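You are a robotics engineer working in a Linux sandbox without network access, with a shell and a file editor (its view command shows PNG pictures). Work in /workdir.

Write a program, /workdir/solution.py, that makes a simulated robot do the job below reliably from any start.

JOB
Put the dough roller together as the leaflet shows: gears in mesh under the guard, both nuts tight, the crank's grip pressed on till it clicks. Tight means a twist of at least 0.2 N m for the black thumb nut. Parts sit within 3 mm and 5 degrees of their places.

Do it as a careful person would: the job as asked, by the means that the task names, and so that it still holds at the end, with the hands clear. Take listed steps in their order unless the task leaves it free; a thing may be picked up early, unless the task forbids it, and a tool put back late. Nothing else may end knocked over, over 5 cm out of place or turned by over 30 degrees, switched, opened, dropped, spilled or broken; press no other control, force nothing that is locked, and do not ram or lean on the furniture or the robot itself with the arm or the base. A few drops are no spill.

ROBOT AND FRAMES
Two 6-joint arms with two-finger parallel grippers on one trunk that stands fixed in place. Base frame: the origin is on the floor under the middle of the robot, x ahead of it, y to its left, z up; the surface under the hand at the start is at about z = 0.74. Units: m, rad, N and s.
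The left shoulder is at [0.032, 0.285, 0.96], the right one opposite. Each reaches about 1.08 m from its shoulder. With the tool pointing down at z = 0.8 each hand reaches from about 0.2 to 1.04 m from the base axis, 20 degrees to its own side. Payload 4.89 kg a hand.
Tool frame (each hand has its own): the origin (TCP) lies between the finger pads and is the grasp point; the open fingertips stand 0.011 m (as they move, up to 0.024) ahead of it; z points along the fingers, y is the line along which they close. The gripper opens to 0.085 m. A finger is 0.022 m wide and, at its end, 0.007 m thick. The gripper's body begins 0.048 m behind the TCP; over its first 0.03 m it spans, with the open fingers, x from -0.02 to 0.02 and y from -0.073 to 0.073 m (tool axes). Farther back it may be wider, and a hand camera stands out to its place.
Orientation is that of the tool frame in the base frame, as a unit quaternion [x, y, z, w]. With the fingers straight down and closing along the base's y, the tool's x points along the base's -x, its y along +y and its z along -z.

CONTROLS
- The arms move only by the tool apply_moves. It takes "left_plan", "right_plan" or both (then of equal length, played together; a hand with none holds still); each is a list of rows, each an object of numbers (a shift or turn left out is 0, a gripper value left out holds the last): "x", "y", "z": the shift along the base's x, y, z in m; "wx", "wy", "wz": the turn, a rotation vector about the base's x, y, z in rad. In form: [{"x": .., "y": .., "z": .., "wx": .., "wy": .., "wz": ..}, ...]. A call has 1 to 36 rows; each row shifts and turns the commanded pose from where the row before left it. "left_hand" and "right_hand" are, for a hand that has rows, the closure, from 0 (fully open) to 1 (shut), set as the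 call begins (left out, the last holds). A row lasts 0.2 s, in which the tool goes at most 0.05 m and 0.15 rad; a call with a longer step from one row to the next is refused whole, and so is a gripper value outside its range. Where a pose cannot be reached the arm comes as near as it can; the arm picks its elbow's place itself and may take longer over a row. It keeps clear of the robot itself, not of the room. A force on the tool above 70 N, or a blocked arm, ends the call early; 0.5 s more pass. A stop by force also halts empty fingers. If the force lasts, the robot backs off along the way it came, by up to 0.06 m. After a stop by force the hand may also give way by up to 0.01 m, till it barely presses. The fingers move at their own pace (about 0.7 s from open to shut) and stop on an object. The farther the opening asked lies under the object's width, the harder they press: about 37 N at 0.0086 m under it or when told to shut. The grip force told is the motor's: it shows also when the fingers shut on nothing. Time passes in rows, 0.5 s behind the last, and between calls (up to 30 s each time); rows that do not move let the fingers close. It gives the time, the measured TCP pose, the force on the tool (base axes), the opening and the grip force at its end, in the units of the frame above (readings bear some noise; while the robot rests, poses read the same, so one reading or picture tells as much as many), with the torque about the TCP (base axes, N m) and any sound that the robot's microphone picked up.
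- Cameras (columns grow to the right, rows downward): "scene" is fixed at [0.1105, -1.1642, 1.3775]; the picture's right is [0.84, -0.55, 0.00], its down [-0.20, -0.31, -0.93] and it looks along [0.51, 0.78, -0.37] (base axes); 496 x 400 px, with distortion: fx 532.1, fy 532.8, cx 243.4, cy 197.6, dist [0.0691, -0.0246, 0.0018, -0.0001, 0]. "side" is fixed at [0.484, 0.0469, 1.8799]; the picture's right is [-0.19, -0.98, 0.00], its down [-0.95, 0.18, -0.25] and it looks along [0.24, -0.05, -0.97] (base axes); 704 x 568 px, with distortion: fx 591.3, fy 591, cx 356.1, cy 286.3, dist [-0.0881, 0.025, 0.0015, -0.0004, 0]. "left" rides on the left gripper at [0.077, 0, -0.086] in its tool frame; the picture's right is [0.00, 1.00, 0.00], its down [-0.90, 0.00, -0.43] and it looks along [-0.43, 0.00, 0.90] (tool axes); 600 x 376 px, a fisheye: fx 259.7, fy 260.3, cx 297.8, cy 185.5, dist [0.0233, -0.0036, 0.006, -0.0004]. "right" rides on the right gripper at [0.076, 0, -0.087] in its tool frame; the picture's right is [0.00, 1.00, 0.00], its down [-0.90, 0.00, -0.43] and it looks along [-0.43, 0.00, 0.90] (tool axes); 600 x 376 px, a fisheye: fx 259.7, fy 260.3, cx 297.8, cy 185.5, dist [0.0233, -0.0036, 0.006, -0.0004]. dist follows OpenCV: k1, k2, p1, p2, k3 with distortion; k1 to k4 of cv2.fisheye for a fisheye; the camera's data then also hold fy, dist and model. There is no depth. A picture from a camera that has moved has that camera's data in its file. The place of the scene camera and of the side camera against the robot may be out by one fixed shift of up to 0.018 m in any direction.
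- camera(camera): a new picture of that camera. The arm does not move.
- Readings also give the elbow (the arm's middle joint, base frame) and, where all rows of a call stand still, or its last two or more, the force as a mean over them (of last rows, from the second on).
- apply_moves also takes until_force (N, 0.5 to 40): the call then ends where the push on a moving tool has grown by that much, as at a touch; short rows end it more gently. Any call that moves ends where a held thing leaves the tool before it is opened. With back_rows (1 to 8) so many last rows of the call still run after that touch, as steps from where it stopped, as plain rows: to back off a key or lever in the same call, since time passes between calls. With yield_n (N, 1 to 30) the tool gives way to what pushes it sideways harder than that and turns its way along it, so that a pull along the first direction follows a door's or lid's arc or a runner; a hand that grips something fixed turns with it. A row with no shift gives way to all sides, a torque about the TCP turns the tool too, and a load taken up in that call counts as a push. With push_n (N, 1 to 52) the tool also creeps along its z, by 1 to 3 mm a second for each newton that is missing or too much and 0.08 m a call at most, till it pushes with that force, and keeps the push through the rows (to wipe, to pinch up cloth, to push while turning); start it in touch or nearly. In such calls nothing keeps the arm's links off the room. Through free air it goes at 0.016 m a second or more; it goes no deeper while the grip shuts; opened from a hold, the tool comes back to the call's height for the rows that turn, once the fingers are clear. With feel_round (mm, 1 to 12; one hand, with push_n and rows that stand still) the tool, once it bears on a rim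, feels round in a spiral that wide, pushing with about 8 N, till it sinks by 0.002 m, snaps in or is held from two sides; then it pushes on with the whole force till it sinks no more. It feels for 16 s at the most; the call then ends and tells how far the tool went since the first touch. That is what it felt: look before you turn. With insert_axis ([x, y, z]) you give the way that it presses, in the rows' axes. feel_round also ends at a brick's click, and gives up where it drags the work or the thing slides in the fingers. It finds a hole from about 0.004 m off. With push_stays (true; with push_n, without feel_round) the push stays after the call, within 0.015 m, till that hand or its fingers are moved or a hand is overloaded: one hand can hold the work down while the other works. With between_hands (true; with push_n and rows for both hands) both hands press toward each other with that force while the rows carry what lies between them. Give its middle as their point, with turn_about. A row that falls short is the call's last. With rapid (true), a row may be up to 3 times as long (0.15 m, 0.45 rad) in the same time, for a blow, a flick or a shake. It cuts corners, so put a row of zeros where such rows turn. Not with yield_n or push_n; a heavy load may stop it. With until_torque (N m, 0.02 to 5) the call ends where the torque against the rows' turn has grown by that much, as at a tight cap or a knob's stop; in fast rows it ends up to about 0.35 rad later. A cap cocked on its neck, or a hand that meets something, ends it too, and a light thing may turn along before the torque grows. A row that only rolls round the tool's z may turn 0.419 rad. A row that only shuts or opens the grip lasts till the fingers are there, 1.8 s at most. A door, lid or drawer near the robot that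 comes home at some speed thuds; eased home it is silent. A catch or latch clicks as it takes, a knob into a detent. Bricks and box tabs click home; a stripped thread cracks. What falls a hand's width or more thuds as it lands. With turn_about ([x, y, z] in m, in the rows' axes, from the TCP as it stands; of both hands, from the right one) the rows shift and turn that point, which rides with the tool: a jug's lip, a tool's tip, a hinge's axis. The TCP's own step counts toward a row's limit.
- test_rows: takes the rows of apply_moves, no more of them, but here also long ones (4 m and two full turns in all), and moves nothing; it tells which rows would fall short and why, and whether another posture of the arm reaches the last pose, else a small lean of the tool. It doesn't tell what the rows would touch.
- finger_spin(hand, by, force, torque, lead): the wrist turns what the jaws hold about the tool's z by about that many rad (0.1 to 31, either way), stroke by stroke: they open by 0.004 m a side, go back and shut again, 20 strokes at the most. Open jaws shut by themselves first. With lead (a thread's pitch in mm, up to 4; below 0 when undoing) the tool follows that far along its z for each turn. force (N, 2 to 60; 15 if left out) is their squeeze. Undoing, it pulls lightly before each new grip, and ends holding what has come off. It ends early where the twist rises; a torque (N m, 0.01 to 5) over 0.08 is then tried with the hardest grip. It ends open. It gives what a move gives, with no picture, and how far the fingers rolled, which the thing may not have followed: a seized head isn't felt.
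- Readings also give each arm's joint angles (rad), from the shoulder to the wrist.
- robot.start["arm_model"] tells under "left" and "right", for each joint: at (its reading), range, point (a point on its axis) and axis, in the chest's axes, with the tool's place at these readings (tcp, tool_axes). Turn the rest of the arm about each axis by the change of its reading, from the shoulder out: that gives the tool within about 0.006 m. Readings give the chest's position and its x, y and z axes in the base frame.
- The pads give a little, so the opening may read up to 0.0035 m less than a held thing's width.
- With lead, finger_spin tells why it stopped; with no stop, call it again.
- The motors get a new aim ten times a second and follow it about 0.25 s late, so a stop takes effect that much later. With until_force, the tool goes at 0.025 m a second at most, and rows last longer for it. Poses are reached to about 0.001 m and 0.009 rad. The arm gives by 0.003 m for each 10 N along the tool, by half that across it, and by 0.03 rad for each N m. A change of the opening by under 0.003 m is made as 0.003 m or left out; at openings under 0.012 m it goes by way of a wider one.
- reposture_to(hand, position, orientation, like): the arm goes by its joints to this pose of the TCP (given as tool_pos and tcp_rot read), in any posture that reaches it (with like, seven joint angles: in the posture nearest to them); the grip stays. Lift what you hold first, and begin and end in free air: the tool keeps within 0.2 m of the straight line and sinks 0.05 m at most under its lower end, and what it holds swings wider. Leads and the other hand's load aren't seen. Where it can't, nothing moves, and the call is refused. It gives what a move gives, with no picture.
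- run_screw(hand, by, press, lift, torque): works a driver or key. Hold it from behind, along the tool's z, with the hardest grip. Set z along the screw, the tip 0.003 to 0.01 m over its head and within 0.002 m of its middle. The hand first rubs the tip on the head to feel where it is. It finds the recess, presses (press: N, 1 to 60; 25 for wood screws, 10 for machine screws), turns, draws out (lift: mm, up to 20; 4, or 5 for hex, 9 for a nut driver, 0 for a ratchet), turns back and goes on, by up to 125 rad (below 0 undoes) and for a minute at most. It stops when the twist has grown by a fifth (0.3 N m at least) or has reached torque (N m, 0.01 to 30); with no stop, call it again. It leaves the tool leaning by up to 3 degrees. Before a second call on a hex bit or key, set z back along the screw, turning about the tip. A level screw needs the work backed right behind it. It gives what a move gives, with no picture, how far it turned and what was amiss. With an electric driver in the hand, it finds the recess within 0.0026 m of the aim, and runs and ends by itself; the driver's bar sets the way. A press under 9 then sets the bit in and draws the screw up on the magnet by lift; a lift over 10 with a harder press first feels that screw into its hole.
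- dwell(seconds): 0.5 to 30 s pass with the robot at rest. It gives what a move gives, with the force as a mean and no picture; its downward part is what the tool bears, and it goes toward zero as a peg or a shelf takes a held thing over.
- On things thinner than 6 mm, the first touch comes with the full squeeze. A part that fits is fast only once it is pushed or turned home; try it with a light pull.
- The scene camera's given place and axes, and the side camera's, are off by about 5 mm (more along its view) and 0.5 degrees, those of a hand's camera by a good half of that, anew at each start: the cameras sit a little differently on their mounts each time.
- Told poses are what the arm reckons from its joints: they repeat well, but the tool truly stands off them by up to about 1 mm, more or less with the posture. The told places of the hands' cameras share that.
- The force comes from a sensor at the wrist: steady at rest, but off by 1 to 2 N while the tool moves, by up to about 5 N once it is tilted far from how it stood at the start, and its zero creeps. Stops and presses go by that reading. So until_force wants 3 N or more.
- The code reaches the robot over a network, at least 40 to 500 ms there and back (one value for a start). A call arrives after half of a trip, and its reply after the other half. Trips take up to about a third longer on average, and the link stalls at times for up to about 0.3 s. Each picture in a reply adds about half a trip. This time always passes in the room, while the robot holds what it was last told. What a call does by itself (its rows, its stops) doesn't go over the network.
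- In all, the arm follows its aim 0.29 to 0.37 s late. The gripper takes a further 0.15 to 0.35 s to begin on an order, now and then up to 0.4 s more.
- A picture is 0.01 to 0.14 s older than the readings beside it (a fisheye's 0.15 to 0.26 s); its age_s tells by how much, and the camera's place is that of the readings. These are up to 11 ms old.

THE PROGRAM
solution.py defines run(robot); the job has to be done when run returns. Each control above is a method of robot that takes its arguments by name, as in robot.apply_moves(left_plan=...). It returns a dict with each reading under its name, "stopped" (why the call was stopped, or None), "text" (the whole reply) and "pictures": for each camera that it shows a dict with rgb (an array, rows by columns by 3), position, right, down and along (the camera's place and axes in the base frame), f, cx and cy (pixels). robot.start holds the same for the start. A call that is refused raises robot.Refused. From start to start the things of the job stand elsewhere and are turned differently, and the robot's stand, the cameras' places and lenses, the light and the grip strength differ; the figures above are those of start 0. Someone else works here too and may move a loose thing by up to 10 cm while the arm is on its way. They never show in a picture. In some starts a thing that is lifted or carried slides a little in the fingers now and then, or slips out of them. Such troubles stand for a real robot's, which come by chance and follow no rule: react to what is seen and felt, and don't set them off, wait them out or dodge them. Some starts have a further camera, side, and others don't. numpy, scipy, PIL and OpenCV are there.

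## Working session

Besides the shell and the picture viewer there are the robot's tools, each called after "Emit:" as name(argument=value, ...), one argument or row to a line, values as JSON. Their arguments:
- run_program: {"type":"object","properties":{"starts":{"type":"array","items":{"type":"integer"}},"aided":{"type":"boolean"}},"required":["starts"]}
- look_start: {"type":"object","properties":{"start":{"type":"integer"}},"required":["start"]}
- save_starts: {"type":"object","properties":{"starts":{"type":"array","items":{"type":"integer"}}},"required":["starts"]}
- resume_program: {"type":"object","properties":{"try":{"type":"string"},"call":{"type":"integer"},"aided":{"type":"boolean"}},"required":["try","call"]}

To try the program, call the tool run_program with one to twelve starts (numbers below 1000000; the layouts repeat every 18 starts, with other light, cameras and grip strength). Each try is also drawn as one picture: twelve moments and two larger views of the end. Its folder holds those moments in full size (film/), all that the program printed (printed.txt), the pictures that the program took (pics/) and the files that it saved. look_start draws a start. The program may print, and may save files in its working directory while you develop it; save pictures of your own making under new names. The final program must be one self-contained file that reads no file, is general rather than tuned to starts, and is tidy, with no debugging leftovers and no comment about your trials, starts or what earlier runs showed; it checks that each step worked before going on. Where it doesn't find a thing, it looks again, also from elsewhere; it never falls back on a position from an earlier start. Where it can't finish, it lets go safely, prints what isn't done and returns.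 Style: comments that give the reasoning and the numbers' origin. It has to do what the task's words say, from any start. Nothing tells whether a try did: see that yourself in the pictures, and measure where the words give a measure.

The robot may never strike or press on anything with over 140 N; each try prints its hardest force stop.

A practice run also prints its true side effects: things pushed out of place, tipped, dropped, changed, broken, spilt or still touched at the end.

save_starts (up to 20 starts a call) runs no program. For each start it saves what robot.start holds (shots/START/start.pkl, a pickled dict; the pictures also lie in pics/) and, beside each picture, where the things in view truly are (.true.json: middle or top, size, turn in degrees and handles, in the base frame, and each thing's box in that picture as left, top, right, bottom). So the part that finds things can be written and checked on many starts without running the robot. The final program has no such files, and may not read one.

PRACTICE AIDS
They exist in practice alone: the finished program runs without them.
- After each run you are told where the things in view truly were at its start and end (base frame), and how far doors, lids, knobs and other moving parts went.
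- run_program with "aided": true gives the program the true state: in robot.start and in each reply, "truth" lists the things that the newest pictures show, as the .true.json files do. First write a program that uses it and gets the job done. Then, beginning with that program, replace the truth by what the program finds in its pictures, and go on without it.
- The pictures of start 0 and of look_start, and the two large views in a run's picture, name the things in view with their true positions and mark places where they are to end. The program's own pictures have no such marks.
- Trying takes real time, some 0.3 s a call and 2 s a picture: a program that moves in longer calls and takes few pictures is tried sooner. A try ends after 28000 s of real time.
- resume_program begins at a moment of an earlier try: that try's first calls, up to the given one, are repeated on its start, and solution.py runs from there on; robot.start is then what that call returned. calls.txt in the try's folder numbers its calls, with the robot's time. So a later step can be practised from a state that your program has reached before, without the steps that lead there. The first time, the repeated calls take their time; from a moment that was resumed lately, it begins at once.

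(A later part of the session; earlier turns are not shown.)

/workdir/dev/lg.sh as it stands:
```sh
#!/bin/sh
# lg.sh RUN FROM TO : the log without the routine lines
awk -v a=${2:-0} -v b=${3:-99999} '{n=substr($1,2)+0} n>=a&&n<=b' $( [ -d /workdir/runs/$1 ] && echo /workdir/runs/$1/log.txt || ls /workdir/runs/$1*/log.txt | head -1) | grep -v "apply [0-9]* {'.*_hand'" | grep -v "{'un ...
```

Emit:
run_program(
  starts=[75,76,78,79,80,81,82,83,87,88],
)

```text
start 75: the program ran to its end; ended at 2312 s after 628 calls; force stops 0; side effects: none; picture: runs/031_start75/film.png
truly, at the start (base frame, m): blue roller frame middle [0.822, 0.039, 0.833], turned 16.0 degrees; long drive roller middle [0.831, -0.222, 0.769], turned -105.0 degrees; short top roller middle [0.758, -0.223, 0.769], turned -102.0 degrees; top plate middle [0.795, 0.315, 0.76], turned 90.0 degrees; red gear guard middle [0.865, 0.269, 0.813], turned 163.0 degrees; bronze bearing block middle [0.558, 0.315, 0.758], turned 137.0 degrees; black keeper block middle [0.884, 0.564, 0.753], turned 1.0 degrees; white dough table middle [0.567, 0.093, 0.798], turned -123.0 degrees; bronze bearing block middle [0.89, 0.486, 0.758], turned -15.0 degrees; black keeper block middle [0.628, 0.302, 0.753], turned 142.0 degrees; white dough table middle [0.63, 0.496, 0.798], turned -154.0 degrees; roller crank middle [0.641, -0.09, 0.76], turned -87.0 degrees; black thumb nut middle [0.788, -0.389, 0.747], turned 79.0 degrees; black thumb nut middle [0.985, -0.125, 0.747], turned 103.0 degrees; walnut crank grip middle [0.937, -0.415, 0.751], turned 149.0 degrees; leaflet middle [0.465, -0.244, 0.873], turned 87.0 degrees
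truly, at the end (base frame, m): blue roller frame middle [0.73, 0.071, 0.833], turned 76.0 degrees; long drive roller middle [0.725, 0.054, 0.838], turned 166.0 degrees; short top roller middle [0.728, 0.064, 0.874], turned -14.0 degrees; top plate middle [0.726, 0.056, 0.911], turned 77.0 degrees; red gear guard middle [0.751, 0.16, 0.828], turned 76.0 degrees; bronze bearing block middle [0.746, 0.136, 0.863], turned 76.0 degrees; black keeper block middle [0.746, 0.136, 0.894], turned 77.0 degrees; white dough table middle [0.785, 0.042, 0.813], turned -104.0 degrees; bronze bearing block middle [0.707, -0.023, 0.863], turned -104.0 degrees; black keeper block middle [0.707, -0.024, 0.894], turned 76.0 degrees; white dough table middle [0.668, 0.07, 0.813], turned -104.0 degrees; roller crank middle [0.695, -0.055, 0.806], turned -16.0 degrees; black thumb nut middle [0.765, 0.131, 0.922], turned 149.0 degrees; black thumb nut middle [0.687, -0.019, 0.922], turned -2.0 degrees; walnut crank grip middle [0.686, -0.07, 0.77], turned -14.0 degrees
Stopped: the arm fell short of a pose. Not done: the last look at the whole.
calls 628 setbacks ['the bronze block is not where it was', 'the arm fell short of a pose']

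start 76: the program ran to its end; ended at 2493 s after 704 calls; force stops 0; side effects: none; picture: runs/031_start76/film.png
truly, at the start (base frame, m): blue roller frame middle [0.84, 0.218, 0.833], turned 102.0 degrees; long drive roller middle [0.726, 0.489, 0.769], turned 87.0 degrees; short top roller middle [0.797, 0.505, 0.769], turned 90.0 degrees; top plate middle [0.768, -0.046, 0.76], turned -90.0 degrees; red gear guard middle [0.663, -0.003, 0.813], turned 174.0 degrees; bronze bearing block middle [0.58, -0.015, 0.758], turned 148.0 degrees; black keeper block middle [0.57, -0.115, 0.753], turned -114.0 degrees; white dough table middle [0.948, -0.221, 0.798], turned 103.0 degrees; bronze bearing block middle [0.687, 0.114, 0.758], turned 30.0 degrees; black keeper block middle [0.738, -0.274, 0.753], turned -99.0 degrees; white dough table middle [0.591, -0.292, 0.798], turned 102.0 degrees; roller crank middle [0.72, 0.687, 0.76], turned 47.0 degrees; black thumb nut middle [0.646, 0.258, 0.747], turned 51.0 degrees; black thumb nut middle [0.632, 0.415, 0.747], turned 86.0 degrees; walnut crank grip middle [0.565, 0.164, 0.751], turned 167.0 degrees; beech parts board middle [0.761, 0.5, 0.748], turned -69.0 degrees
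truly, at the end (base frame, m): blue roller frame middle [0.84, 0.218, 0.833], turned 102.0 degrees; long drive roller middle [0.844, 0.2, 0.838], turned -168.0 degrees; short top roller middle [0.842, 0.211, 0.874], turned 12.0 degrees; top plate middle [0.843, 0.202, 0.911], turned -77.0 degrees; red gear guard middle [0.821, 0.307, 0.828], turned 102.0 degrees; bronze bearing block middle [0.826, 0.283, 0.863], turned -78.0 degrees; black keeper block middle [0.826, 0.283, 0.894], turned -78.0 degrees; white dough table middle [0.902, 0.215, 0.813], turned -77.0 degrees; bronze bearing block middle [0.861, 0.123, 0.863], turned -78.0 degrees; black keeper block middle [0.86, 0.123, 0.894], turned 102.0 degrees; white dough table middle [0.785, 0.19, 0.813], turned 103.0 degrees; roller crank middle [0.867, 0.09, 0.805], turned 11.0 degrees; black thumb nut middle [0.841, 0.118, 0.922], turned -46.0 degrees; black thumb nut middle [0.845, 0.287, 0.922], turned 64.0 degrees; walnut crank grip middle [0.869, 0.073, 0.77], turned 12.0 degrees
The dough roller is put together.
calls 704 setbacks ['stopped in row 10 (left hand): the held thing left', 'stopped in row 12 (right hand): the held thing lef']

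start 78: the program ran to its end; ended at 2024 s after 616 calls; force stops 0; side effects: none; picture: runs/031_start78/film.png
truly, at the start (base frame, m): blue roller frame middle [0.726, 0.107, 0.833], turned -177.0 degrees; long drive roller middle [0.742, 0.372, 0.769], turned 53.0 degrees; short top roller middle [0.81, 0.345, 0.769], turned 56.0 degrees; top plate middle [0.673, -0.213, 0.76], turned -100.0 degrees; red gear guard middle [0.931, -0.07, 0.813], turned -151.0 degrees; bronze bearing block middle [0.754, -0.37, 0.758], turned 5.0 degrees; black keeper block middle [0.57, -0.29, 0.753], turned 161.0 degrees; white dough table middle [0.785, -0.222, 0.798], turned 98.0 degrees; bronze bearing block middle [0.859, -0.048, 0.758], turned -96.0 degrees; black keeper block middle [0.53, -0.207, 0.753], turned -36.0 degrees; white dough table middle [0.999, -0.228, 0.798], turned -85.0 degrees; roller crank middle [0.553, -0.057, 0.76], turned -28.0 degrees; black thumb nut middle [0.543, 0.217, 0.747], turned -62.0 degrees; black thumb nut middle [0.566, 0.387, 0.747], turned -81.0 degrees; walnut crank grip middle [0.513, 0.071, 0.751], turned 50.0 degrees; beech parts board middle [0.664, -0.257, 0.754], turned -100.0 degrees
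truly, at the end (base frame, m): blue roller frame middle [0.663, 0.083, 0.833], turned 84.0 degrees; long drive roller middle [0.661, 0.065, 0.838], turned 173.0 degrees; short top roller middle [0.661, 0.076, 0.874], turned 173.0 degrees; top plate middle [0.661, 0.067, 0.911], turned -96.0 degrees; red gear guard middle [0.673, 0.173, 0.828], turned 84.0 degrees; bronze bearing block middle [0.67, 0.149, 0.863], turned -97.0 degrees; black keeper block middle [0.652, -0.015, 0.894], turned -97.0 degrees; white dough table middle [0.602, 0.074, 0.813], turned 84.0 degrees; bronze bearing block middle [0.651, -0.015, 0.863], turned -97.0 degrees; black keeper block middle [0.671, 0.149, 0.894], turned -97.0 degrees; white dough table middle [0.72, 0.06, 0.813], turned 84.0 degrees; roller crank middle [0.648, -0.047, 0.805], turned -24.0 degrees; black thumb nut middle [0.632, -0.012, 0.922], turned 137.0 degrees; black thumb nut middle [0.69, 0.146, 0.922], turned -109.0 degrees; walnut crank grip middle [0.646, -0.064, 0.77], turned 174.0 degrees
The dough roller is put together.
calls 616 setbacks []

start 79: the program ran to its end; ended at 2258 s after 634 calls; force stops 0; side effects: none; picture: runs/031_start79/film.png
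truly, at the start (base frame, m): blue roller frame middle [0.613, 0.129, 0.833], turned 26.0 degrees; long drive roller middle [0.614, 0.44, 0.769], turned 63.0 degrees; short top roller middle [0.685, 0.424, 0.769], turned 65.0 degrees; top plate middle [0.527, -0.185, 0.76], turned -94.0 degrees; red gear guard middle [0.384, -0.102, 0.813], turned 165.0 degrees; bronze bearing block middle [0.39, -0.212, 0.758], turned -89.0 degrees; black keeper block middle [0.643, -0.147, 0.753], turned 171.0 degrees; white dough table middle [0.815, -0.18, 0.798], turned -82.0 degrees; bronze bearing block middle [0.385, 0.117, 0.758], turned -12.0 degrees; black keeper block middle [0.411, 0.055, 0.753], turned -132.0 degrees; white dough table middle [0.701, -0.366, 0.798], turned 24.0 degrees; roller crank middle [0.515, 0.345, 0.76], turned -170.0 degrees; black thumb nut middle [0.369, 0.219, 0.747], turned 170.0 degrees; black thumb nut middle [0.423, 0.266, 0.747], turned 66.0 degrees; walnut crank grip middle [0.393, 0.36, 0.751], turned -50.0 degrees; beech parts board middle [0.649, 0.435, 0.748], turned -93.0 degrees
truly, at the end (base frame, m): blue roller frame middle [0.613, 0.129, 0.833], turned 26.0 degrees; long drive roller middle [0.596, 0.121, 0.838], turned -64.0 degrees; short top roller middle [0.606, 0.126, 0.874], turned 116.0 degrees; top plate middle [0.598, 0.122, 0.911], turned 26.0 degrees; red gear guard middle [0.694, 0.169, 0.828], turned 26.0 degrees; bronze bearing block middle [0.524, 0.086, 0.863], turned -154.0 degrees; black keeper block middle [0.524, 0.086, 0.894], turned -154.0 degrees; white dough table middle [0.572, 0.176, 0.813], turned -154.0 degrees; bronze bearing block middle [0.672, 0.158, 0.863], turned 26.0 degrees; black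 keeper block middle [0.672, 0.158, 0.894], turned -154.0 degrees; white dough table middle [0.624, 0.068, 0.813], turned 26.0 degrees; roller crank middle [0.496, 0.071, 0.805], turned 118.0 degrees; black thumb nut middle [0.516, 0.104, 0.922], turned 115.0 degrees; black thumb nut middle [0.681, 0.14, 0.922], turned -40.0 degrees; walnut crank grip middle [0.481, 0.063, 0.77], turned 117.0 degrees
The dough roller is put together.
calls 634 setbacks ['stopped in row 36 (left hand): the held thing left', 'the crank is not where it was']

start 80: the program ran to its end; ended at 517 s after 161 calls; force stops 0; side effects: none; picture: runs/031_start80/film.png
truly, at the start (base frame, m): blue roller frame middle [0.422, 0.084, 0.833], turned 180.0 degrees; long drive roller middle [0.522, 0.389, 0.769], turned 45.0 degrees; short top roller middle [0.585, 0.353, 0.769], turned 48.0 degrees; top plate middle [0.418, -0.136, 0.76], turned -90.0 degrees; red gear guard middle [0.71, -0.102, 0.813], turned 124.0 degrees; bronze bearing block middle [0.285, -0.104, 0.758], turned 97.0 degrees; black keeper block middle [0.753, -0.171, 0.753], turned -98.0 degrees; white dough table middle [0.685, 0.085, 0.798], turned -117.0 degrees; bronze bearing block middle [0.657, -0.36, 0.758], turned 78.0 degrees; black keeper block middle [0.465, -0.413, 0.753], turned 74.0 degrees; white dough table middle [0.547, -0.215, 0.798], turned -102.0 degrees; roller crank middle [0.396, 0.268, 0.76], turned 95.0 degrees; black thumb nut middle [0.334, 0.519, 0.747], turned 64.0 degrees; black thumb nut middle [0.274, 0.354, 0.747], turned 152.0 degrees; walnut crank grip middle [0.427, 0.399, 0.751], turned 77.0 degrees; beech parts board middle [0.418, -0.181, 0.754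], turned -90.0 degrees
truly, at the end (base frame, m): blue roller frame middle [0.422, 0.084, 0.833], turned 180.0 degrees; long drive roller middle [0.522, 0.389, 0.769], turned 45.0 degrees; short top roller middle [0.585, 0.353, 0.769], turned 48.0 degrees; top plate middle [0.418, -0.136, 0.76], turned -90.0 degrees; red gear guard middle [0.71, -0.102, 0.813], turned 124.0 degrees; bronze bearing block middle [0.285, -0.104, 0.758], turned 97.0 degrees; black keeper block middle [0.753, -0.171, 0.753], turned -98.0 degrees; white dough table middle [0.685, 0.085, 0.798], turned -117.0 degrees; bronze bearing block middle [0.657, -0.36, 0.758], turned 78.0 degrees; black keeper block middle [0.465, -0.413, 0.753], turned 74.0 degrees; white dough table middle [0.547, -0.215, 0.798], turned -102.0 degrees; roller crank middle [0.396, 0.268, 0.76], turned 95.0 degrees; black thumb nut middle [0.334, 0.519, 0.747], turned 64.0 degrees; black thumb nut middle [0.274, 0.354, 0.747], turned 152.0 degrees; walnut crank grip middle [0.427, 0.399, 0.751], turned 77.0 degrees
Stopped: not found: keeper. Not done: drive roller, bronze block at the gears' end, bronze block at the crank's end, top roller, keeper at the gears' end, keeper at the crank's end, guard, top plate, thumb nut at the gears' end, thumb nut at the crank's end, dough table, dough table, crank, crank's grip.
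calls 161 setbacks []

start 81: the program ran to its end; ended at 2049 s after 588 calls; force stops 0; side effects: none; picture: runs/031_start81/film.png
truly, at the start (base frame, m): blue roller frame middle [0.768, 0.033, 0.833], turned 83.0 degrees; long drive roller middle [0.789, 0.362, 0.769], turned 52.0 degrees; short top roller middle [0.856, 0.334, 0.769], turned 54.0 degrees; top plate middle [0.694, -0.231, 0.76], turned -94.0 degrees; red gear guard middle [0.568, -0.144, 0.813], turned -65.0 degrees; bronze bearing block middle [0.594, -0.005, 0.758], turned 109.0 degrees; black keeper block middle [0.913, -0.442, 0.753], turned -59.0 degrees; white dough table middle [0.794, -0.201, 0.798], turned -90.0 degrees; bronze bearing block middle [0.948, -0.152, 0.758], turned 89.0 degrees; black keeper block middle [0.708, -0.495, 0.753], turned -144.0 degrees; white dough table middle [0.846, -0.356, 0.798], turned 3.0 degrees; roller crank middle [0.611, 0.243, 0.76], turned -91.0 degrees; black thumb nut middle [0.538, 0.214, 0.747], turned -163.0 degrees; black thumb nut middle [0.613, 0.051, 0.747], turned -166.0 degrees; walnut crank grip middle [0.555, 0.42, 0.751], turned -93.0 degrees; beech parts board middle [0.691, -0.276, 0.754], turned -94.0 degrees
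truly, at the end (base frame, m): blue roller frame middle [0.768, 0.033, 0.833], turned 83.0 degrees; long drive roller middle [0.765, 0.015, 0.838], turned -7.0 degrees; short top roller middle [0.767, 0.025, 0.874], turned 173.0 degrees; top plate middle [0.766, 0.017, 0.911], turned -97.0 degrees; red gear guard middle [0.779, 0.124, 0.828], turned 83.0 degrees; bronze bearing block middle [0.776, 0.099, 0.863], turned -97.0 degrees; black keeper block middle [0.756, -0.064, 0.894], turned 83.0 degrees; white dough table middle [0.706, 0.024, 0.813], turned -96.0 degrees; bronze bearing block middle [0.756, -0.064, 0.863], turned -97.0 degrees; black keeper block middle [0.776, 0.098, 0.894], turned 83.0 degrees; white dough table middle [0.826, 0.01, 0.813], turned -97.0 degrees; roller crank middle [0.754, -0.097, 0.805], turned 174.0 degrees; black thumb nut middle [0.736, -0.062, 0.922], turned 87.0 degrees; black thumb nut middle [0.795, 0.096, 0.922], turned 165.0 degrees; walnut crank grip middle [0.754, -0.114, 0.77], turned -7.0 degrees
The dough roller is put together.
calls 588 setbacks []

start 82: the program ran to its end; ended at 2163 s after 656 calls; force stops 0; side effects: none; picture: runs/031_start82/film.png
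truly, at the start (base frame, m): blue roller frame middle [0.716, 0.097, 0.833], turned -163.0 degrees; long drive roller middle [0.752, 0.421, 0.769], turned 62.0 degrees; short top roller middle [0.823, 0.405, 0.769], turned 65.0 degrees; top plate middle [0.672, -0.167, 0.76], turned -99.0 degrees; red gear guard middle [0.761, -0.14, 0.813], turned 179.0 degrees; bronze bearing block middle [0.566, -0.187, 0.758], turned 19.0 degrees; black keeper block middle [0.562, -0.119, 0.753], turned -35.0 degrees; white dough table middle [0.874, -0.094, 0.798], turned 8.0 degrees; bronze bearing block middle [0.522, 0.014, 0.758], turned 159.0 degrees; black keeper block middle [0.489, -0.28, 0.753], turned -106.0 degrees; white dough table middle [0.801, -0.332, 0.798], turned -83.0 degrees; roller crank middle [0.528, 0.442, 0.76], turned 153.0 degrees; black thumb nut middle [0.643, 0.278, 0.747], turned 130.0 degrees; black thumb nut middle [0.623, 0.353, 0.747], turned -126.0 degrees; walnut crank grip middle [0.522, 0.235, 0.751], turned -108.0 degrees; beech parts board middle [0.788, 0.416, 0.748], turned -94.0 degrees
truly, at the end (base frame, m): blue roller frame middle [0.762, 0.093, 0.833], turned -53.0 degrees; long drive roller middle [0.751, 0.107, 0.838], turned -143.0 degrees; short top roller middle [0.757, 0.099, 0.874], turned -143.0 degrees; top plate middle [0.752, 0.105, 0.911], turned 127.0 degrees; red gear guard middle [0.816, 0.02, 0.828], turned -53.0 degrees; bronze bearing block middle [0.702, 0.171, 0.863], turned 127.0 degrees; black keeper block middle [0.801, 0.04, 0.894], turned 127.0 degrees; white dough table middle [0.8, 0.141, 0.813], turned -53.0 degrees; bronze bearing block middle [0.802, 0.04, 0.863], turned 127.0 degrees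; black keeper block middle [0.703, 0.171, 0.894], turned -53.0 degrees; white dough table middle [0.705, 0.069, 0.813], turned -53.0 degrees; roller crank middle [0.682, 0.197, 0.805], turned 38.0 degrees; black thumb nut middle [0.785, 0.028, 0.922], turned 147.0 degrees; black thumb nut middle [0.719, 0.183, 0.922], turned 40.0 degrees; walnut crank grip middle [0.671, 0.21, 0.77], turned 37.0 degrees
The dough roller is put together.
calls 656 setbacks ['the keeper is not where it was', 'stopped in row 12 (left hand): the held thing left']

start 83: the program ran to its end; ended at 1835 s after 554 calls; force stops 0; side effects: none; picture: runs/031_start83/film.png
truly, at the start (base frame, m): blue roller frame middle [0.792, -0.007, 0.833], turned -94.0 degrees; long drive roller middle [0.843, 0.329, 0.769], turned 51.0 degrees; short top roller middle [0.91, 0.299, 0.769], turned 53.0 degrees; top plate middle [0.755, -0.265, 0.76], turned -90.0 degrees; red gear guard middle [0.734, -0.541, 0.813], turned 91.0 degrees; bronze bearing block middle [0.605, -0.035, 0.758], turned 7.0 degrees; black keeper block middle [0.645, -0.191, 0.753], turned 178.0 degrees; white dough table middle [0.998, -0.205, 0.798], turned 166.0 degrees; bronze bearing block middle [0.591, -0.355, 0.758], turned -121.0 degrees; black keeper block middle [0.692, -0.484, 0.753], turned 169.0 degrees; white dough table middle [0.944, -0.365, 0.798], turned -24.0 degrees; roller crank middle [0.731, 0.2, 0.76], turned -113.0 degrees; black thumb nut middle [0.82, 0.169, 0.747], turned 22.0 degrees; black thumb nut middle [0.574, 0.045, 0.747], turned 171.0 degrees; walnut crank grip middle [0.656, 0.17, 0.751], turned -82.0 degrees; beech parts board middle [0.755, -0.31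, 0.754], turned -90.0 degrees
truly, at the end (base frame, m): blue roller frame middle [0.791, -0.007, 0.833], turned -94.0 degrees; long drive roller middle [0.793, 0.011, 0.838], turned 176.0 degrees; short top roller middle [0.792, 0.0, 0.874], turned -4.0 degrees; top plate middle [0.792, 0.009, 0.911], turned 86.0 degrees; red gear guard middle [0.785, -0.098, 0.828], turned -94.0 degrees; bronze bearing block middle [0.798, 0.091, 0.863], turned 86.0 degrees; black keeper block middle [0.787, -0.073, 0.894], turned 86.0 degrees; white dough table middle [0.732, 0.013, 0.813], turned 86.0 degrees; bronze bearing block middle [0.787, -0.073, 0.863], turned -94.0 degrees; black keeper block middle [0.798, 0.091, 0.894], turned -94.0 degrees; white dough table middle [0.852, 0.005, 0.813], turned 86.0 degrees; roller crank middle [0.799, 0.125, 0.805], turned -3.0 degrees; black thumb nut middle [0.818, 0.089, 0.922], turned 147.0 degrees; black thumb nut middle [0.767, -0.072, 0.922], turned 90.0 degrees; walnut crank grip middle [0.798, 0.142, 0.77], turned 176.0 degrees
The dough roller is put together.
calls 554 setbacks []

start 87: the program ran to its end; ended at 1732 s after 546 calls; force stops 0; side effects: none; picture: runs/031_start87/film.png
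truly, at the start (base frame, m): blue roller frame middle [0.782, -0.064, 0.833], turned -89.0 degrees; long drive roller middle [0.838, 0.234, 0.769], turned 54.0 degrees; short top roller middle [0.906, 0.208, 0.769], turned 57.0 degrees; top plate middle [0.763, -0.324, 0.76], turned -92.0 degrees; red gear guard middle [0.613, -0.385, 0.813], turned -103.0 degrees; bronze bearing block middle [0.633, -0.094, 0.758], turned -158.0 degrees; black keeper block middle [0.613, -0.464, 0.753], turned -59.0 degrees; white dough table middle [0.989, -0.25, 0.798], turned 171.0 degrees; bronze bearing block middle [0.637, 0.019, 0.758], turned 37.0 degrees; black keeper block middle [0.686, -0.451, 0.753], turned 164.0 degrees; white dough table middle [0.909, -0.439, 0.798], turned -23.0 degrees; roller crank middle [0.74, 0.19, 0.76], turned -64.0 degrees; black thumb nut middle [0.708, 0.337, 0.747], turned 137.0 degrees; black thumb nut middle [0.584, 0.107, 0.747], turned 151.0 degrees; walnut crank grip middle [0.649, 0.093, 0.751], turned -78.0 degrees; beech parts board middle [0.762, -0.369, 0.754], turned -92.0 degrees
truly, at the end (base frame, m): blue roller frame middle [0.782, -0.064, 0.833], turned -89.0 degrees; long drive roller middle [0.781, -0.046, 0.838], turned 1.0 degrees; short top roller middle [0.782, -0.056, 0.874], turned -179.0 degrees; top plate middle [0.782, -0.048, 0.911], turned -89.0 degrees; red gear guard middle [0.782, -0.155, 0.828], turned -90.0 degrees; bronze bearing block middle [0.782, -0.13, 0.863], turned -89.0 degrees; black keeper block middle [0.782, -0.13, 0.894], turned -89.0 degrees; white dough table middle [0.722, -0.049, 0.813], turned -90.0 degrees; bronze bearing block middle [0.78, 0.034, 0.863], turned 91.0 degrees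; black keeper block middle [0.78, 0.034, 0.894], turned 91.0 degrees; white dough table middle [0.841, -0.048, 0.813], turned 91.0 degrees; roller crank middle [0.78, 0.067, 0.805], turned 179.0 degrees; black thumb nut middle [0.801, 0.034, 0.922], turned -122.0 degrees; black thumb nut middle [0.762, -0.13, 0.922], turned 71.0 degrees; walnut crank grip middle [0.781, 0.084, 0.77], turned -179.0 degrees
The dough roller is put together.
calls 546 setbacks []

start 88: the program ran to its end; ended at 2247 s after 612 calls; force stops 0; side effects: none; picture: runs/031_start88/film.png
truly, at the start (base frame, m): blue roller frame middle [0.678, -0.07, 0.833], turned -93.0 degrees; long drive roller middle [0.662, 0.298, 0.769], turned 75.0 degrees; short top roller middle [0.734, 0.298, 0.769], turned 78.0 degrees; top plate middle [0.65, -0.353, 0.76], turned -91.0 degrees; red gear guard middle [0.77, -0.425, 0.813], turned -81.0 degrees; bronze bearing block middle [0.922, -0.226, 0.758], turned -51.0 degrees; black keeper block middle [0.514, -0.303, 0.753], turned 2.0 degrees; white dough table middle [0.735, -0.309, 0.798], turned -96.0 degrees; bronze bearing block middle [0.908, -0.479, 0.758], turned -113.0 degrees; black keeper block middle [0.463, -0.191, 0.753], turned -159.0 degrees; white dough table middle [0.532, -0.45, 0.798], turned 131.0 degrees; roller crank middle [0.66, 0.126, 0.76], turned -14.0 degrees; black thumb nut middle [0.557, 0.288, 0.747], turned 59.0 degrees; black thumb nut middle [0.74, 0.136, 0.747], turned -178.0 degrees; walnut crank grip middle [0.524, -0.156, 0.751], turned -124.0 degrees; beech parts board middle [0.698, 0.301, 0.748], turned -81.0 degrees
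truly, at the end (base frame, m): blue roller frame middle [0.678, -0.07, 0.833], turned -93.0 degrees; long drive roller middle [0.679, -0.052, 0.838], turned 177.0 degrees; short top roller middle [0.678, -0.063, 0.874], turned -3.0 degrees; top plate middle [0.678, -0.055, 0.911], turned -93.0 degrees; red gear guard middle [0.673, -0.161, 0.828], turned -93.0 degrees; bronze bearing block middle [0.682, 0.027, 0.863], turned -93.0 degrees; black keeper block middle [0.682, 0.027, 0.894], turned 87.0 degrees; white dough table middle [0.618, -0.052, 0.813], turned -92.0 degrees; bronze bearing block middle [0.674, -0.136, 0.863], turned -93.0 degrees; black keeper block middle [0.674, -0.136, 0.894], turned 87.0 degrees; white dough table middle [0.738, -0.058, 0.813], turned 87.0 degrees; roller crank middle [0.683, 0.062, 0.805], turned -2.0 degrees; black thumb nut middle [0.702, 0.027, 0.922], turned 96.0 degrees; black thumb nut middle [0.655, -0.135, 0.922], turned -85.0 degrees; walnut crank grip middle [0.682, 0.079, 0.77], turned -2.0 degrees
The dough roller is put together.
calls 612 setbacks ['stopped in row 4 (right hand): the held thing left']
```

```bash
cd /workdir; cut -c1-200 runs/031_start80/log.txt | head -60; ls runs/031_start80 | head -50
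```

```text
[96]   measure keeper [93, 96] False q0.00 lead0 [0. 0. 0.] [0. 0. 0.]
[161] END t=516.5 cpu36 []
calls.txt
film
film.png
log.txt
o_096_m.jpg
pics
printed.txt
s_161.pkl
solution.py
v_005.pkl
v_007.pkl
v_009.pkl
v_012.pkl
v_014.pkl
v_016.pkl
v_019.pkl
v_021.pkl
v_023.pkl
v_026.pkl
v_028.pkl
v_030.pkl
v_032.pkl
v_034.pkl
v_037.pkl
v_039.pkl
v_041.pkl
v_043.pkl
v_046.pkl
v_048.pkl
v_050.pkl
v_052.pkl
v_054.pkl
v_056.pkl
v_058.pkl
v_060.pkl
v_062.pkl
v_064.pkl
v_067.pkl
v_069.pkl
v_071.pkl
v_073.pkl
v_076.pkl
v_078.pkl
v_080.pkl
v_082.pkl
v_085.pkl
v_087.pkl
v_089.pkl
v_091.pkl
v_093.pkl
```

```bash
cd /workdir; tail -45 runs/031_start75/log.txt | grep -v "push" | cut -c1-230; tail -25 runs/031_start75/calls.txt | cut -c1-250
```

```text
[572]   settle 3 [ 0.18 -0.09  0.14] [ 0.51 -0.19  0.33]
[573]    . apply 36 {'until_force': 8.0} t=2135.7 F[-1.2 -7.1 -2.9] M[ 0.16 -0.11  0.  ] w22.7  
[574]    . apply 4 {'until_force': 8.0} t=2137.8 F[-1.4 -8.7 -3.4] M[ 0.08 -0.05  0.06] w22.7  
[574]   enter [0. 0. 0. 0.] -0.5
[576]    . apply 5 {'right_hand': 0.5188235294117647} t=2148.2 F[ 0.3 -0.5  0. ] M[ 0.04  0.   -0.05] w41.5  
[578]   frame q0.91 [ 0.19 -0.24  0.15] [-0.   -0.01  0.16]
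[578]   fitted crank grip q0.92 [-1.89  0.23 -0.22] [ 0.   -0.35 -0.46] seat [-105.89   -5.05   30.09]
[578]   crank roll -4.0
[579]    . apply 5 {'right_hand': 1.0} t=2155.4 F[ 0.1 -0.4 -0.5] M[ 0.04  0.01 -0.04] w0.0  
[581]    . apply 11 {'until_force': 7.0} t=2161.5 F[ 0.7 -0.2 -0.3] M[ 0.01  0.07 -0.01] w0.0  
[582]    . apply 5 {'left_hand': 1.0} t=2164.7 F[0.3 0.3 1.1] M[-0.03  0.05 -0.01] w0.0  
[584]    . apply 11 {'until_force': 7.0} t=2175.0 F[0.  0.4 0.9] M[-0.05  0.    0.01] w0.0  
[585]    TEXT []
[586]    . apply 21 {'until_force': 6} t=2183.4 F[ 0.4 -3.3 -0.4] M[ 0.01  0.17 -0.02] w0.0 stopped in row 18 (right hand): the force on the tool changed by as much as was asked; the commanded pose now lies on the row's line, as f
[594]    . apply 3 {} t=2197.5 F[ -3.5 -18.9  -0.2] M[-0.27  0.16 -0.03] w0.0  snap
[601]    . apply 5 {'right_hand': 0.4117647058823529} t=2220.3 F[ 0.6 -0.1 -0.4] M[ 0.    0.08 -0.01] w50.0  
[603]   frame q0.70 [-0.04  0.24 -0.28] [-0.   -0.   -0.03]
[603]   fitted crank grip q0.94 [-0.03 -1.25  0.19] [ 0.   -0.41 -0.29] seat [-104.03   -6.05   30.46]
[603]   crank roll -5.0
[603]  grab left crank grip lean16 w22.9 play9 [ 8.69  0.   35.67]
[605]    . apply 5 {'left_hand': 0.5188235294117647} t=2234.3 F[-0.1  1.   0.6] M[-0.15 -0.01  0.01] w40.8  
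[608]   frame q0.71 [ 0.35 -0.02  0.  ] [-0.01 -0.   -0.01]
[609]    . apply 9 {'until_force': 7.0} t=2247.7 F[-0.5  0.5  0.2] M[-0.06 -0.08 -0.01] w40.8  
[610]    . apply 11 {'until_force': 7.0} t=2251.1 F[-0.3  0.4  0.8] M[-0.06 -0.08 -0.01] w40.8  
[611]    . apply 5 {'left_hand': 1.0} t=2253.8 F[-0.4  0.6  0.7] M[-0.1  -0.09  0.01] w22.7  
[612]   crank roll 0
[613]    . apply 5 {'left_hand': 0.5188235294117647} t=2261.7 F[-0.6  0.4  0.4] M[-0.04 -0.11 -0.02] w40.5  
[615]   frame q0.66 [-0.35  0.08 -0.09] [0.01 0.   0.04]
[615]   fitted crank grip q0.92 [-0.65  9.04  0.81] [ 6.   -0.52 -0.34] seat [-104.65    9.04   30.91]
[615]   crank roll 7.8
[615]  grab left crank grip lean17 w22.9 play9 [ 8.69  0.   35.67]
[616] SETBACK the arm fell short of a pose < do straighten __enter__ gripping take grab go >
[628] END t=2311.5 cpu123 ['snap']
604 2231.6 s apply_moves
605 2234.3 s apply_moves
606 2242.7 s apply_moves
607 2244.8 s apply_moves
608 2245.3 s camera
609 2247.7 s apply_moves
610 2251.1 s apply_moves
611 2253.8 s apply_moves
612 2259.2 s apply_moves
613 2261.7 s apply_moves
614 2263.4 s apply_moves
615 2263.9 s camera
616 2267.7 s apply_moves
617 2271.9 s apply_moves
618 2274.9 s apply_moves
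619 2278.1 s apply_moves
620 2281.3 s apply_moves
621 2284.4 s apply_moves
622 2288.7 s apply_moves
623 2291.7 s apply_moves
624 2295.7 s apply_moves
625 2298.7 s apply_moves
626 2302.0 s apply_moves
627 2305.2 s apply_moves
628 2311.5 s apply_moves
```

```bash
cd /workdir; sed -n '30,175p' dev/debug.py | cut -c1-260 | grep -n -E "def |class |RESUME" | head -40; sed -n '/^class _Proxy/,/^def _wrap/p' dev/debug.py | cut -c1-330; sed -n '/^def _state/,/^def run/p' dev/debug.py | cut -c1-260; ls runs/031_start75/s_6* runs/031_start75/s_5*
```

```text
1:    def __getattr__(s, name):
3:        def g(**k):
16:def _wrap(cls, name):
17:    def deco(w):
21:def judge(*a):
24:def refine(*a, **k):
27:def _(f, s, hand, known):
32:def _(f, s, hand, goal, *a, **k):
35:def _(f, s, thing, views, off, *a):
38:def _(f, s, view, *a):
43:def _(f, s, hand, view, *a, **k):
49:def _(f, s, hand, views):
55:def _(f, s, thing, *a):
58:def _(f, s, thing, view, seats):
61:def _(f, s, r):
64:def _(f, *a):
67:def _(f, s, thing):
70:def _(f, s, *a):
74:def _(f, s, hand, thing, j, play, *a, **k):
78:def _(f, s, thing):
81:def _(f, s, hand, stop):
84:def _(f, s):
87:def _(f, s, step, *a):
88:    def logged(*a):
94:    if RESUME and a and a[0].filled and s.fast(a[0]): return
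97:def _state():
101:def _restore(J, st):
110:def _(f, s, robot):
112:    if RESUME:
113:        _restore(s, pickle.load(open(RESUME, 'rb'))); _N[0] = int(RESUME.split('_')[-1][:-4]); s.prepare = lambda: None
116:def run(robot):
122:RESUME = None
class _Proxy:
    def __init__(s, robot): s.r = robot; s.Refused = robot.Refused; s.start = robot.start
    def __getattr__(s, name):
        f = getattr(s.r, name)
        def g(**k):
            try: r = f(**k)
            except s.Refused as e:
                L('REFUSED', name, e); raise
            _N[0] += 1
            if name != 'camera':
                hs = [h for h in HANDS if h + '_plan' in k or k.get('hand') == h]
                opts = {a: b for a, b in k.items() if not a.endswith('_plan')}
                if opts or r['stopped'] or r.get('heard'):
                    L('   .', name[:5], len(k.get(hs[0] + '_plan', ())) if hs else '', opts, f"t={r['clock']}", *[f"F{np.array(r[h + '_wrist_force'])} M{np.array(r[h + '_moment'])} w{r[h + '_grip_width']*1e3:.1f}" for h in hs], (r['stopped'] or '')[:160], r.get('heard') or '')
                if name != 'apply_moves' or 'push_n' in k: L('   TEXT', [x for x in r['text'].split('\n') if x[:4] not in ('left', 'righ', 'ches', 'cloc')])
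            return r
        return g
def _wrap(cls, name):
def _state():
    J = _J[0]; W = J.world; ix = W.things.index
    return dict(things=[(t.kind.name, t.pose, t.seat, t.fallen) for t in W.things], mounts=dict(J.arms.mounts), told=J.arms.told_mounts, bounds=W.bounds, aim=dict(J.arms.aim),
                places=[(ix(p.thing) if p.thing in W.things else None, p.seat) for p in J.places], loads={h: l and (ix(l[0]), l[1]) for h, l in J.mover.loads.items()}, grasps=dict(J.handler.grasps), tight=[J.places.index(p) for p in J.tight_nuts], sounds=list(
def _restore(J, st):
    W = J.world; K = {k.name: k for k in vars(J.kinds).values() if isinstance(k, Kind)}; W.unseen = []; W.things = []
    for n, T, seat, fallen in st['things']:
        t = Thing(K[n], T); t.seat, t.fallen = seat, fallen; W.things.append(t)
    J.arms.mounts.update(st['mounts']); J.arms.told_mounts = st['told']; W.bounds = st['bounds']; J.arms.aim.update(st['aim']); J.handler.grasps.update(st['grasps'])
    for p, (i, seat) in zip(J.places, st['places']): p.thing, p.seat = None if i is None else W.things[i], seat
    J.tight_nuts = [J.places[k] for k in st.get('tight', (8, 9))]; J.arms.sounds = st.get('sounds', [])
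    for h, l in st['loads'].items(): J.mover.loads[h] = l and (W.things[l[0]], l[1])
@_wrap(Job, '__init__')
def _(f, s, robot):
    f(s, robot); _J[:] = [s]
    if RESUME:
        _restore(s, pickle.load(open(RESUME, 'rb'))); _N[0] = int(RESUME.split('_')[-1][:-4]); s.prepare = lambda: None
        if s.world.fitted: Siting.arrange = lambda s: None
_run = run
def run(robot):
runs/031_start75/s_500.pkl
runs/031_start75/s_536.pkl
runs/031_start75/s_628.pkl
```

View /workdir/runs/031_start75/film.png

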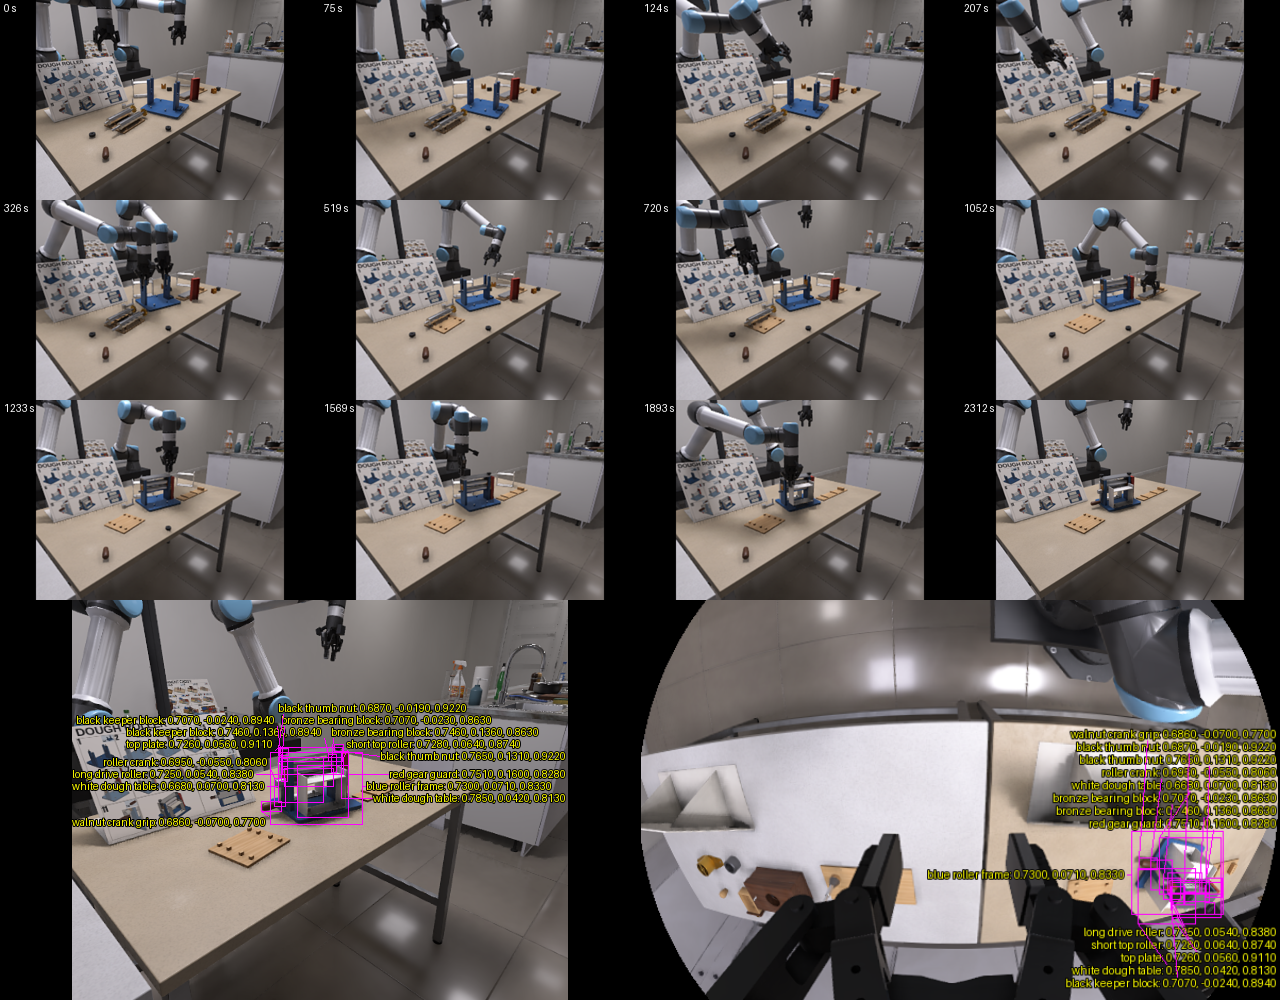

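```bash
cd /workdir; wc -l src/*; ls dev | head -80; dev/lg.sh 031_start75 590 640 220
```

```text
   122 src/a_base.py
   157 src/b_shape.py
    35 src/c_grip.py
   207 src/d_view.py
   133 src/e_parts.py
   160 src/f_kinds.py
   172 src/g_kin.py
    94 src/h_arms.py
   242 src/i_find.py
   131 src/j_world.py
   249 src/k_mover.py
   175 src/l_plan.py
   320 src/m_eyes.py
   226 src/n_hands.py
   139 src/o_places.py
   193 src/p_site.py
   401 src/q_job.py
  3156 total
_e.py
build.sh
c0.py
cal8.pkl
cam.py
col.py
core.py
cover.py
d1.txt
d2.txt
debug.py
det.py
dry.py
dry_a.txt
dry_b.txt
e1.py
e2.py
ed.py
exp1.py
exp2.py
explore.py
fit1.pkl
fit1.py
fit2.pkl
fit2.py
held_019.pkl
held_020.pkl
hx.py
kin0.py
lg.sh
lib0.py
lv.py
m.png
m2.png
m3.png
mock.py
ortho.py
plan.py
pm.py
rv.py
sh.py
side0.png
side1.png
side2.png
src_017
src_019
src_020
src_021
src_024
src_029
src_030
src_031
src_old
st0.pkl
st17.pkl
st3.pkl
stat.py
stop.py
survey_run.py
t.py
t1.py
t10.py
t11.py
t12.py
t13.py
t2.py
t3.py
t4.py
t5.py
t6.py
t7.py
t9.py
tri.py
truth.py
x1.py
x2.py
[590] push 8.8 [10.45 2.15 0.15] [-5.6 3.1 29.5] False
[591] push 12.3 [10.91 2.37 -0.15] [-5.5 3.2 29.3] False
[592] push 14.9 [11.11 2.42 -0.25] [-5.5 3.3 29.1] False
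[593] push 18.8 [11.4 2.07 -0.35] [-5.2 3.2 28.9] False
[594] . apply 3 {} t=2197.5 F[ -3.5 -18.9 -0.2] M[-0.27 0.16 -0.03] w0.0 snap
[594] push 18.8 [12.03 2.02 -0.95] [-5.5 3.4 29.2] True
[595] push 22.3 [12.22 2.07 -0.95] [-5.6 3.7 29.1] True
[596] push 25.1 [12.29 1.78 -0.95] [-5.2 3.8 29.1] True
[603] frame q0.70 [-0.04 0.24 -0.28] [-0. -0. -0.03]
[603] fitted crank grip q0.94 [-0.03 -1.25 0.19] [ 0. -0.41 -0.29] seat [-104.03 -6.05 30.46]
[603] crank roll -5.0
[603] grab left crank grip lean16 w22.9 play9 [ 8.69 0. 35.67]
[608] frame q0.71 [ 0.35 -0.02 0. ] [-0.01 -0. -0.01]
[612] crank roll 0
[615] frame q0.66 [-0.35 0.08 -0.09] [0.01 0. 0.04]
[615] fitted crank grip q0.92 [-0.65 9.04 0.81] [ 6. -0.52 -0.34] seat [-104.65 9.04 30.91]
[615] crank roll 7.8
[615] grab left crank grip lean17 w22.9 play9 [ 8.69 0. 35.67]
[616] SETBACK the arm fell short of a pose < do straighten __enter__ gripping take grab go >
[628] END t=2311.5 cpu123 ['snap']
```

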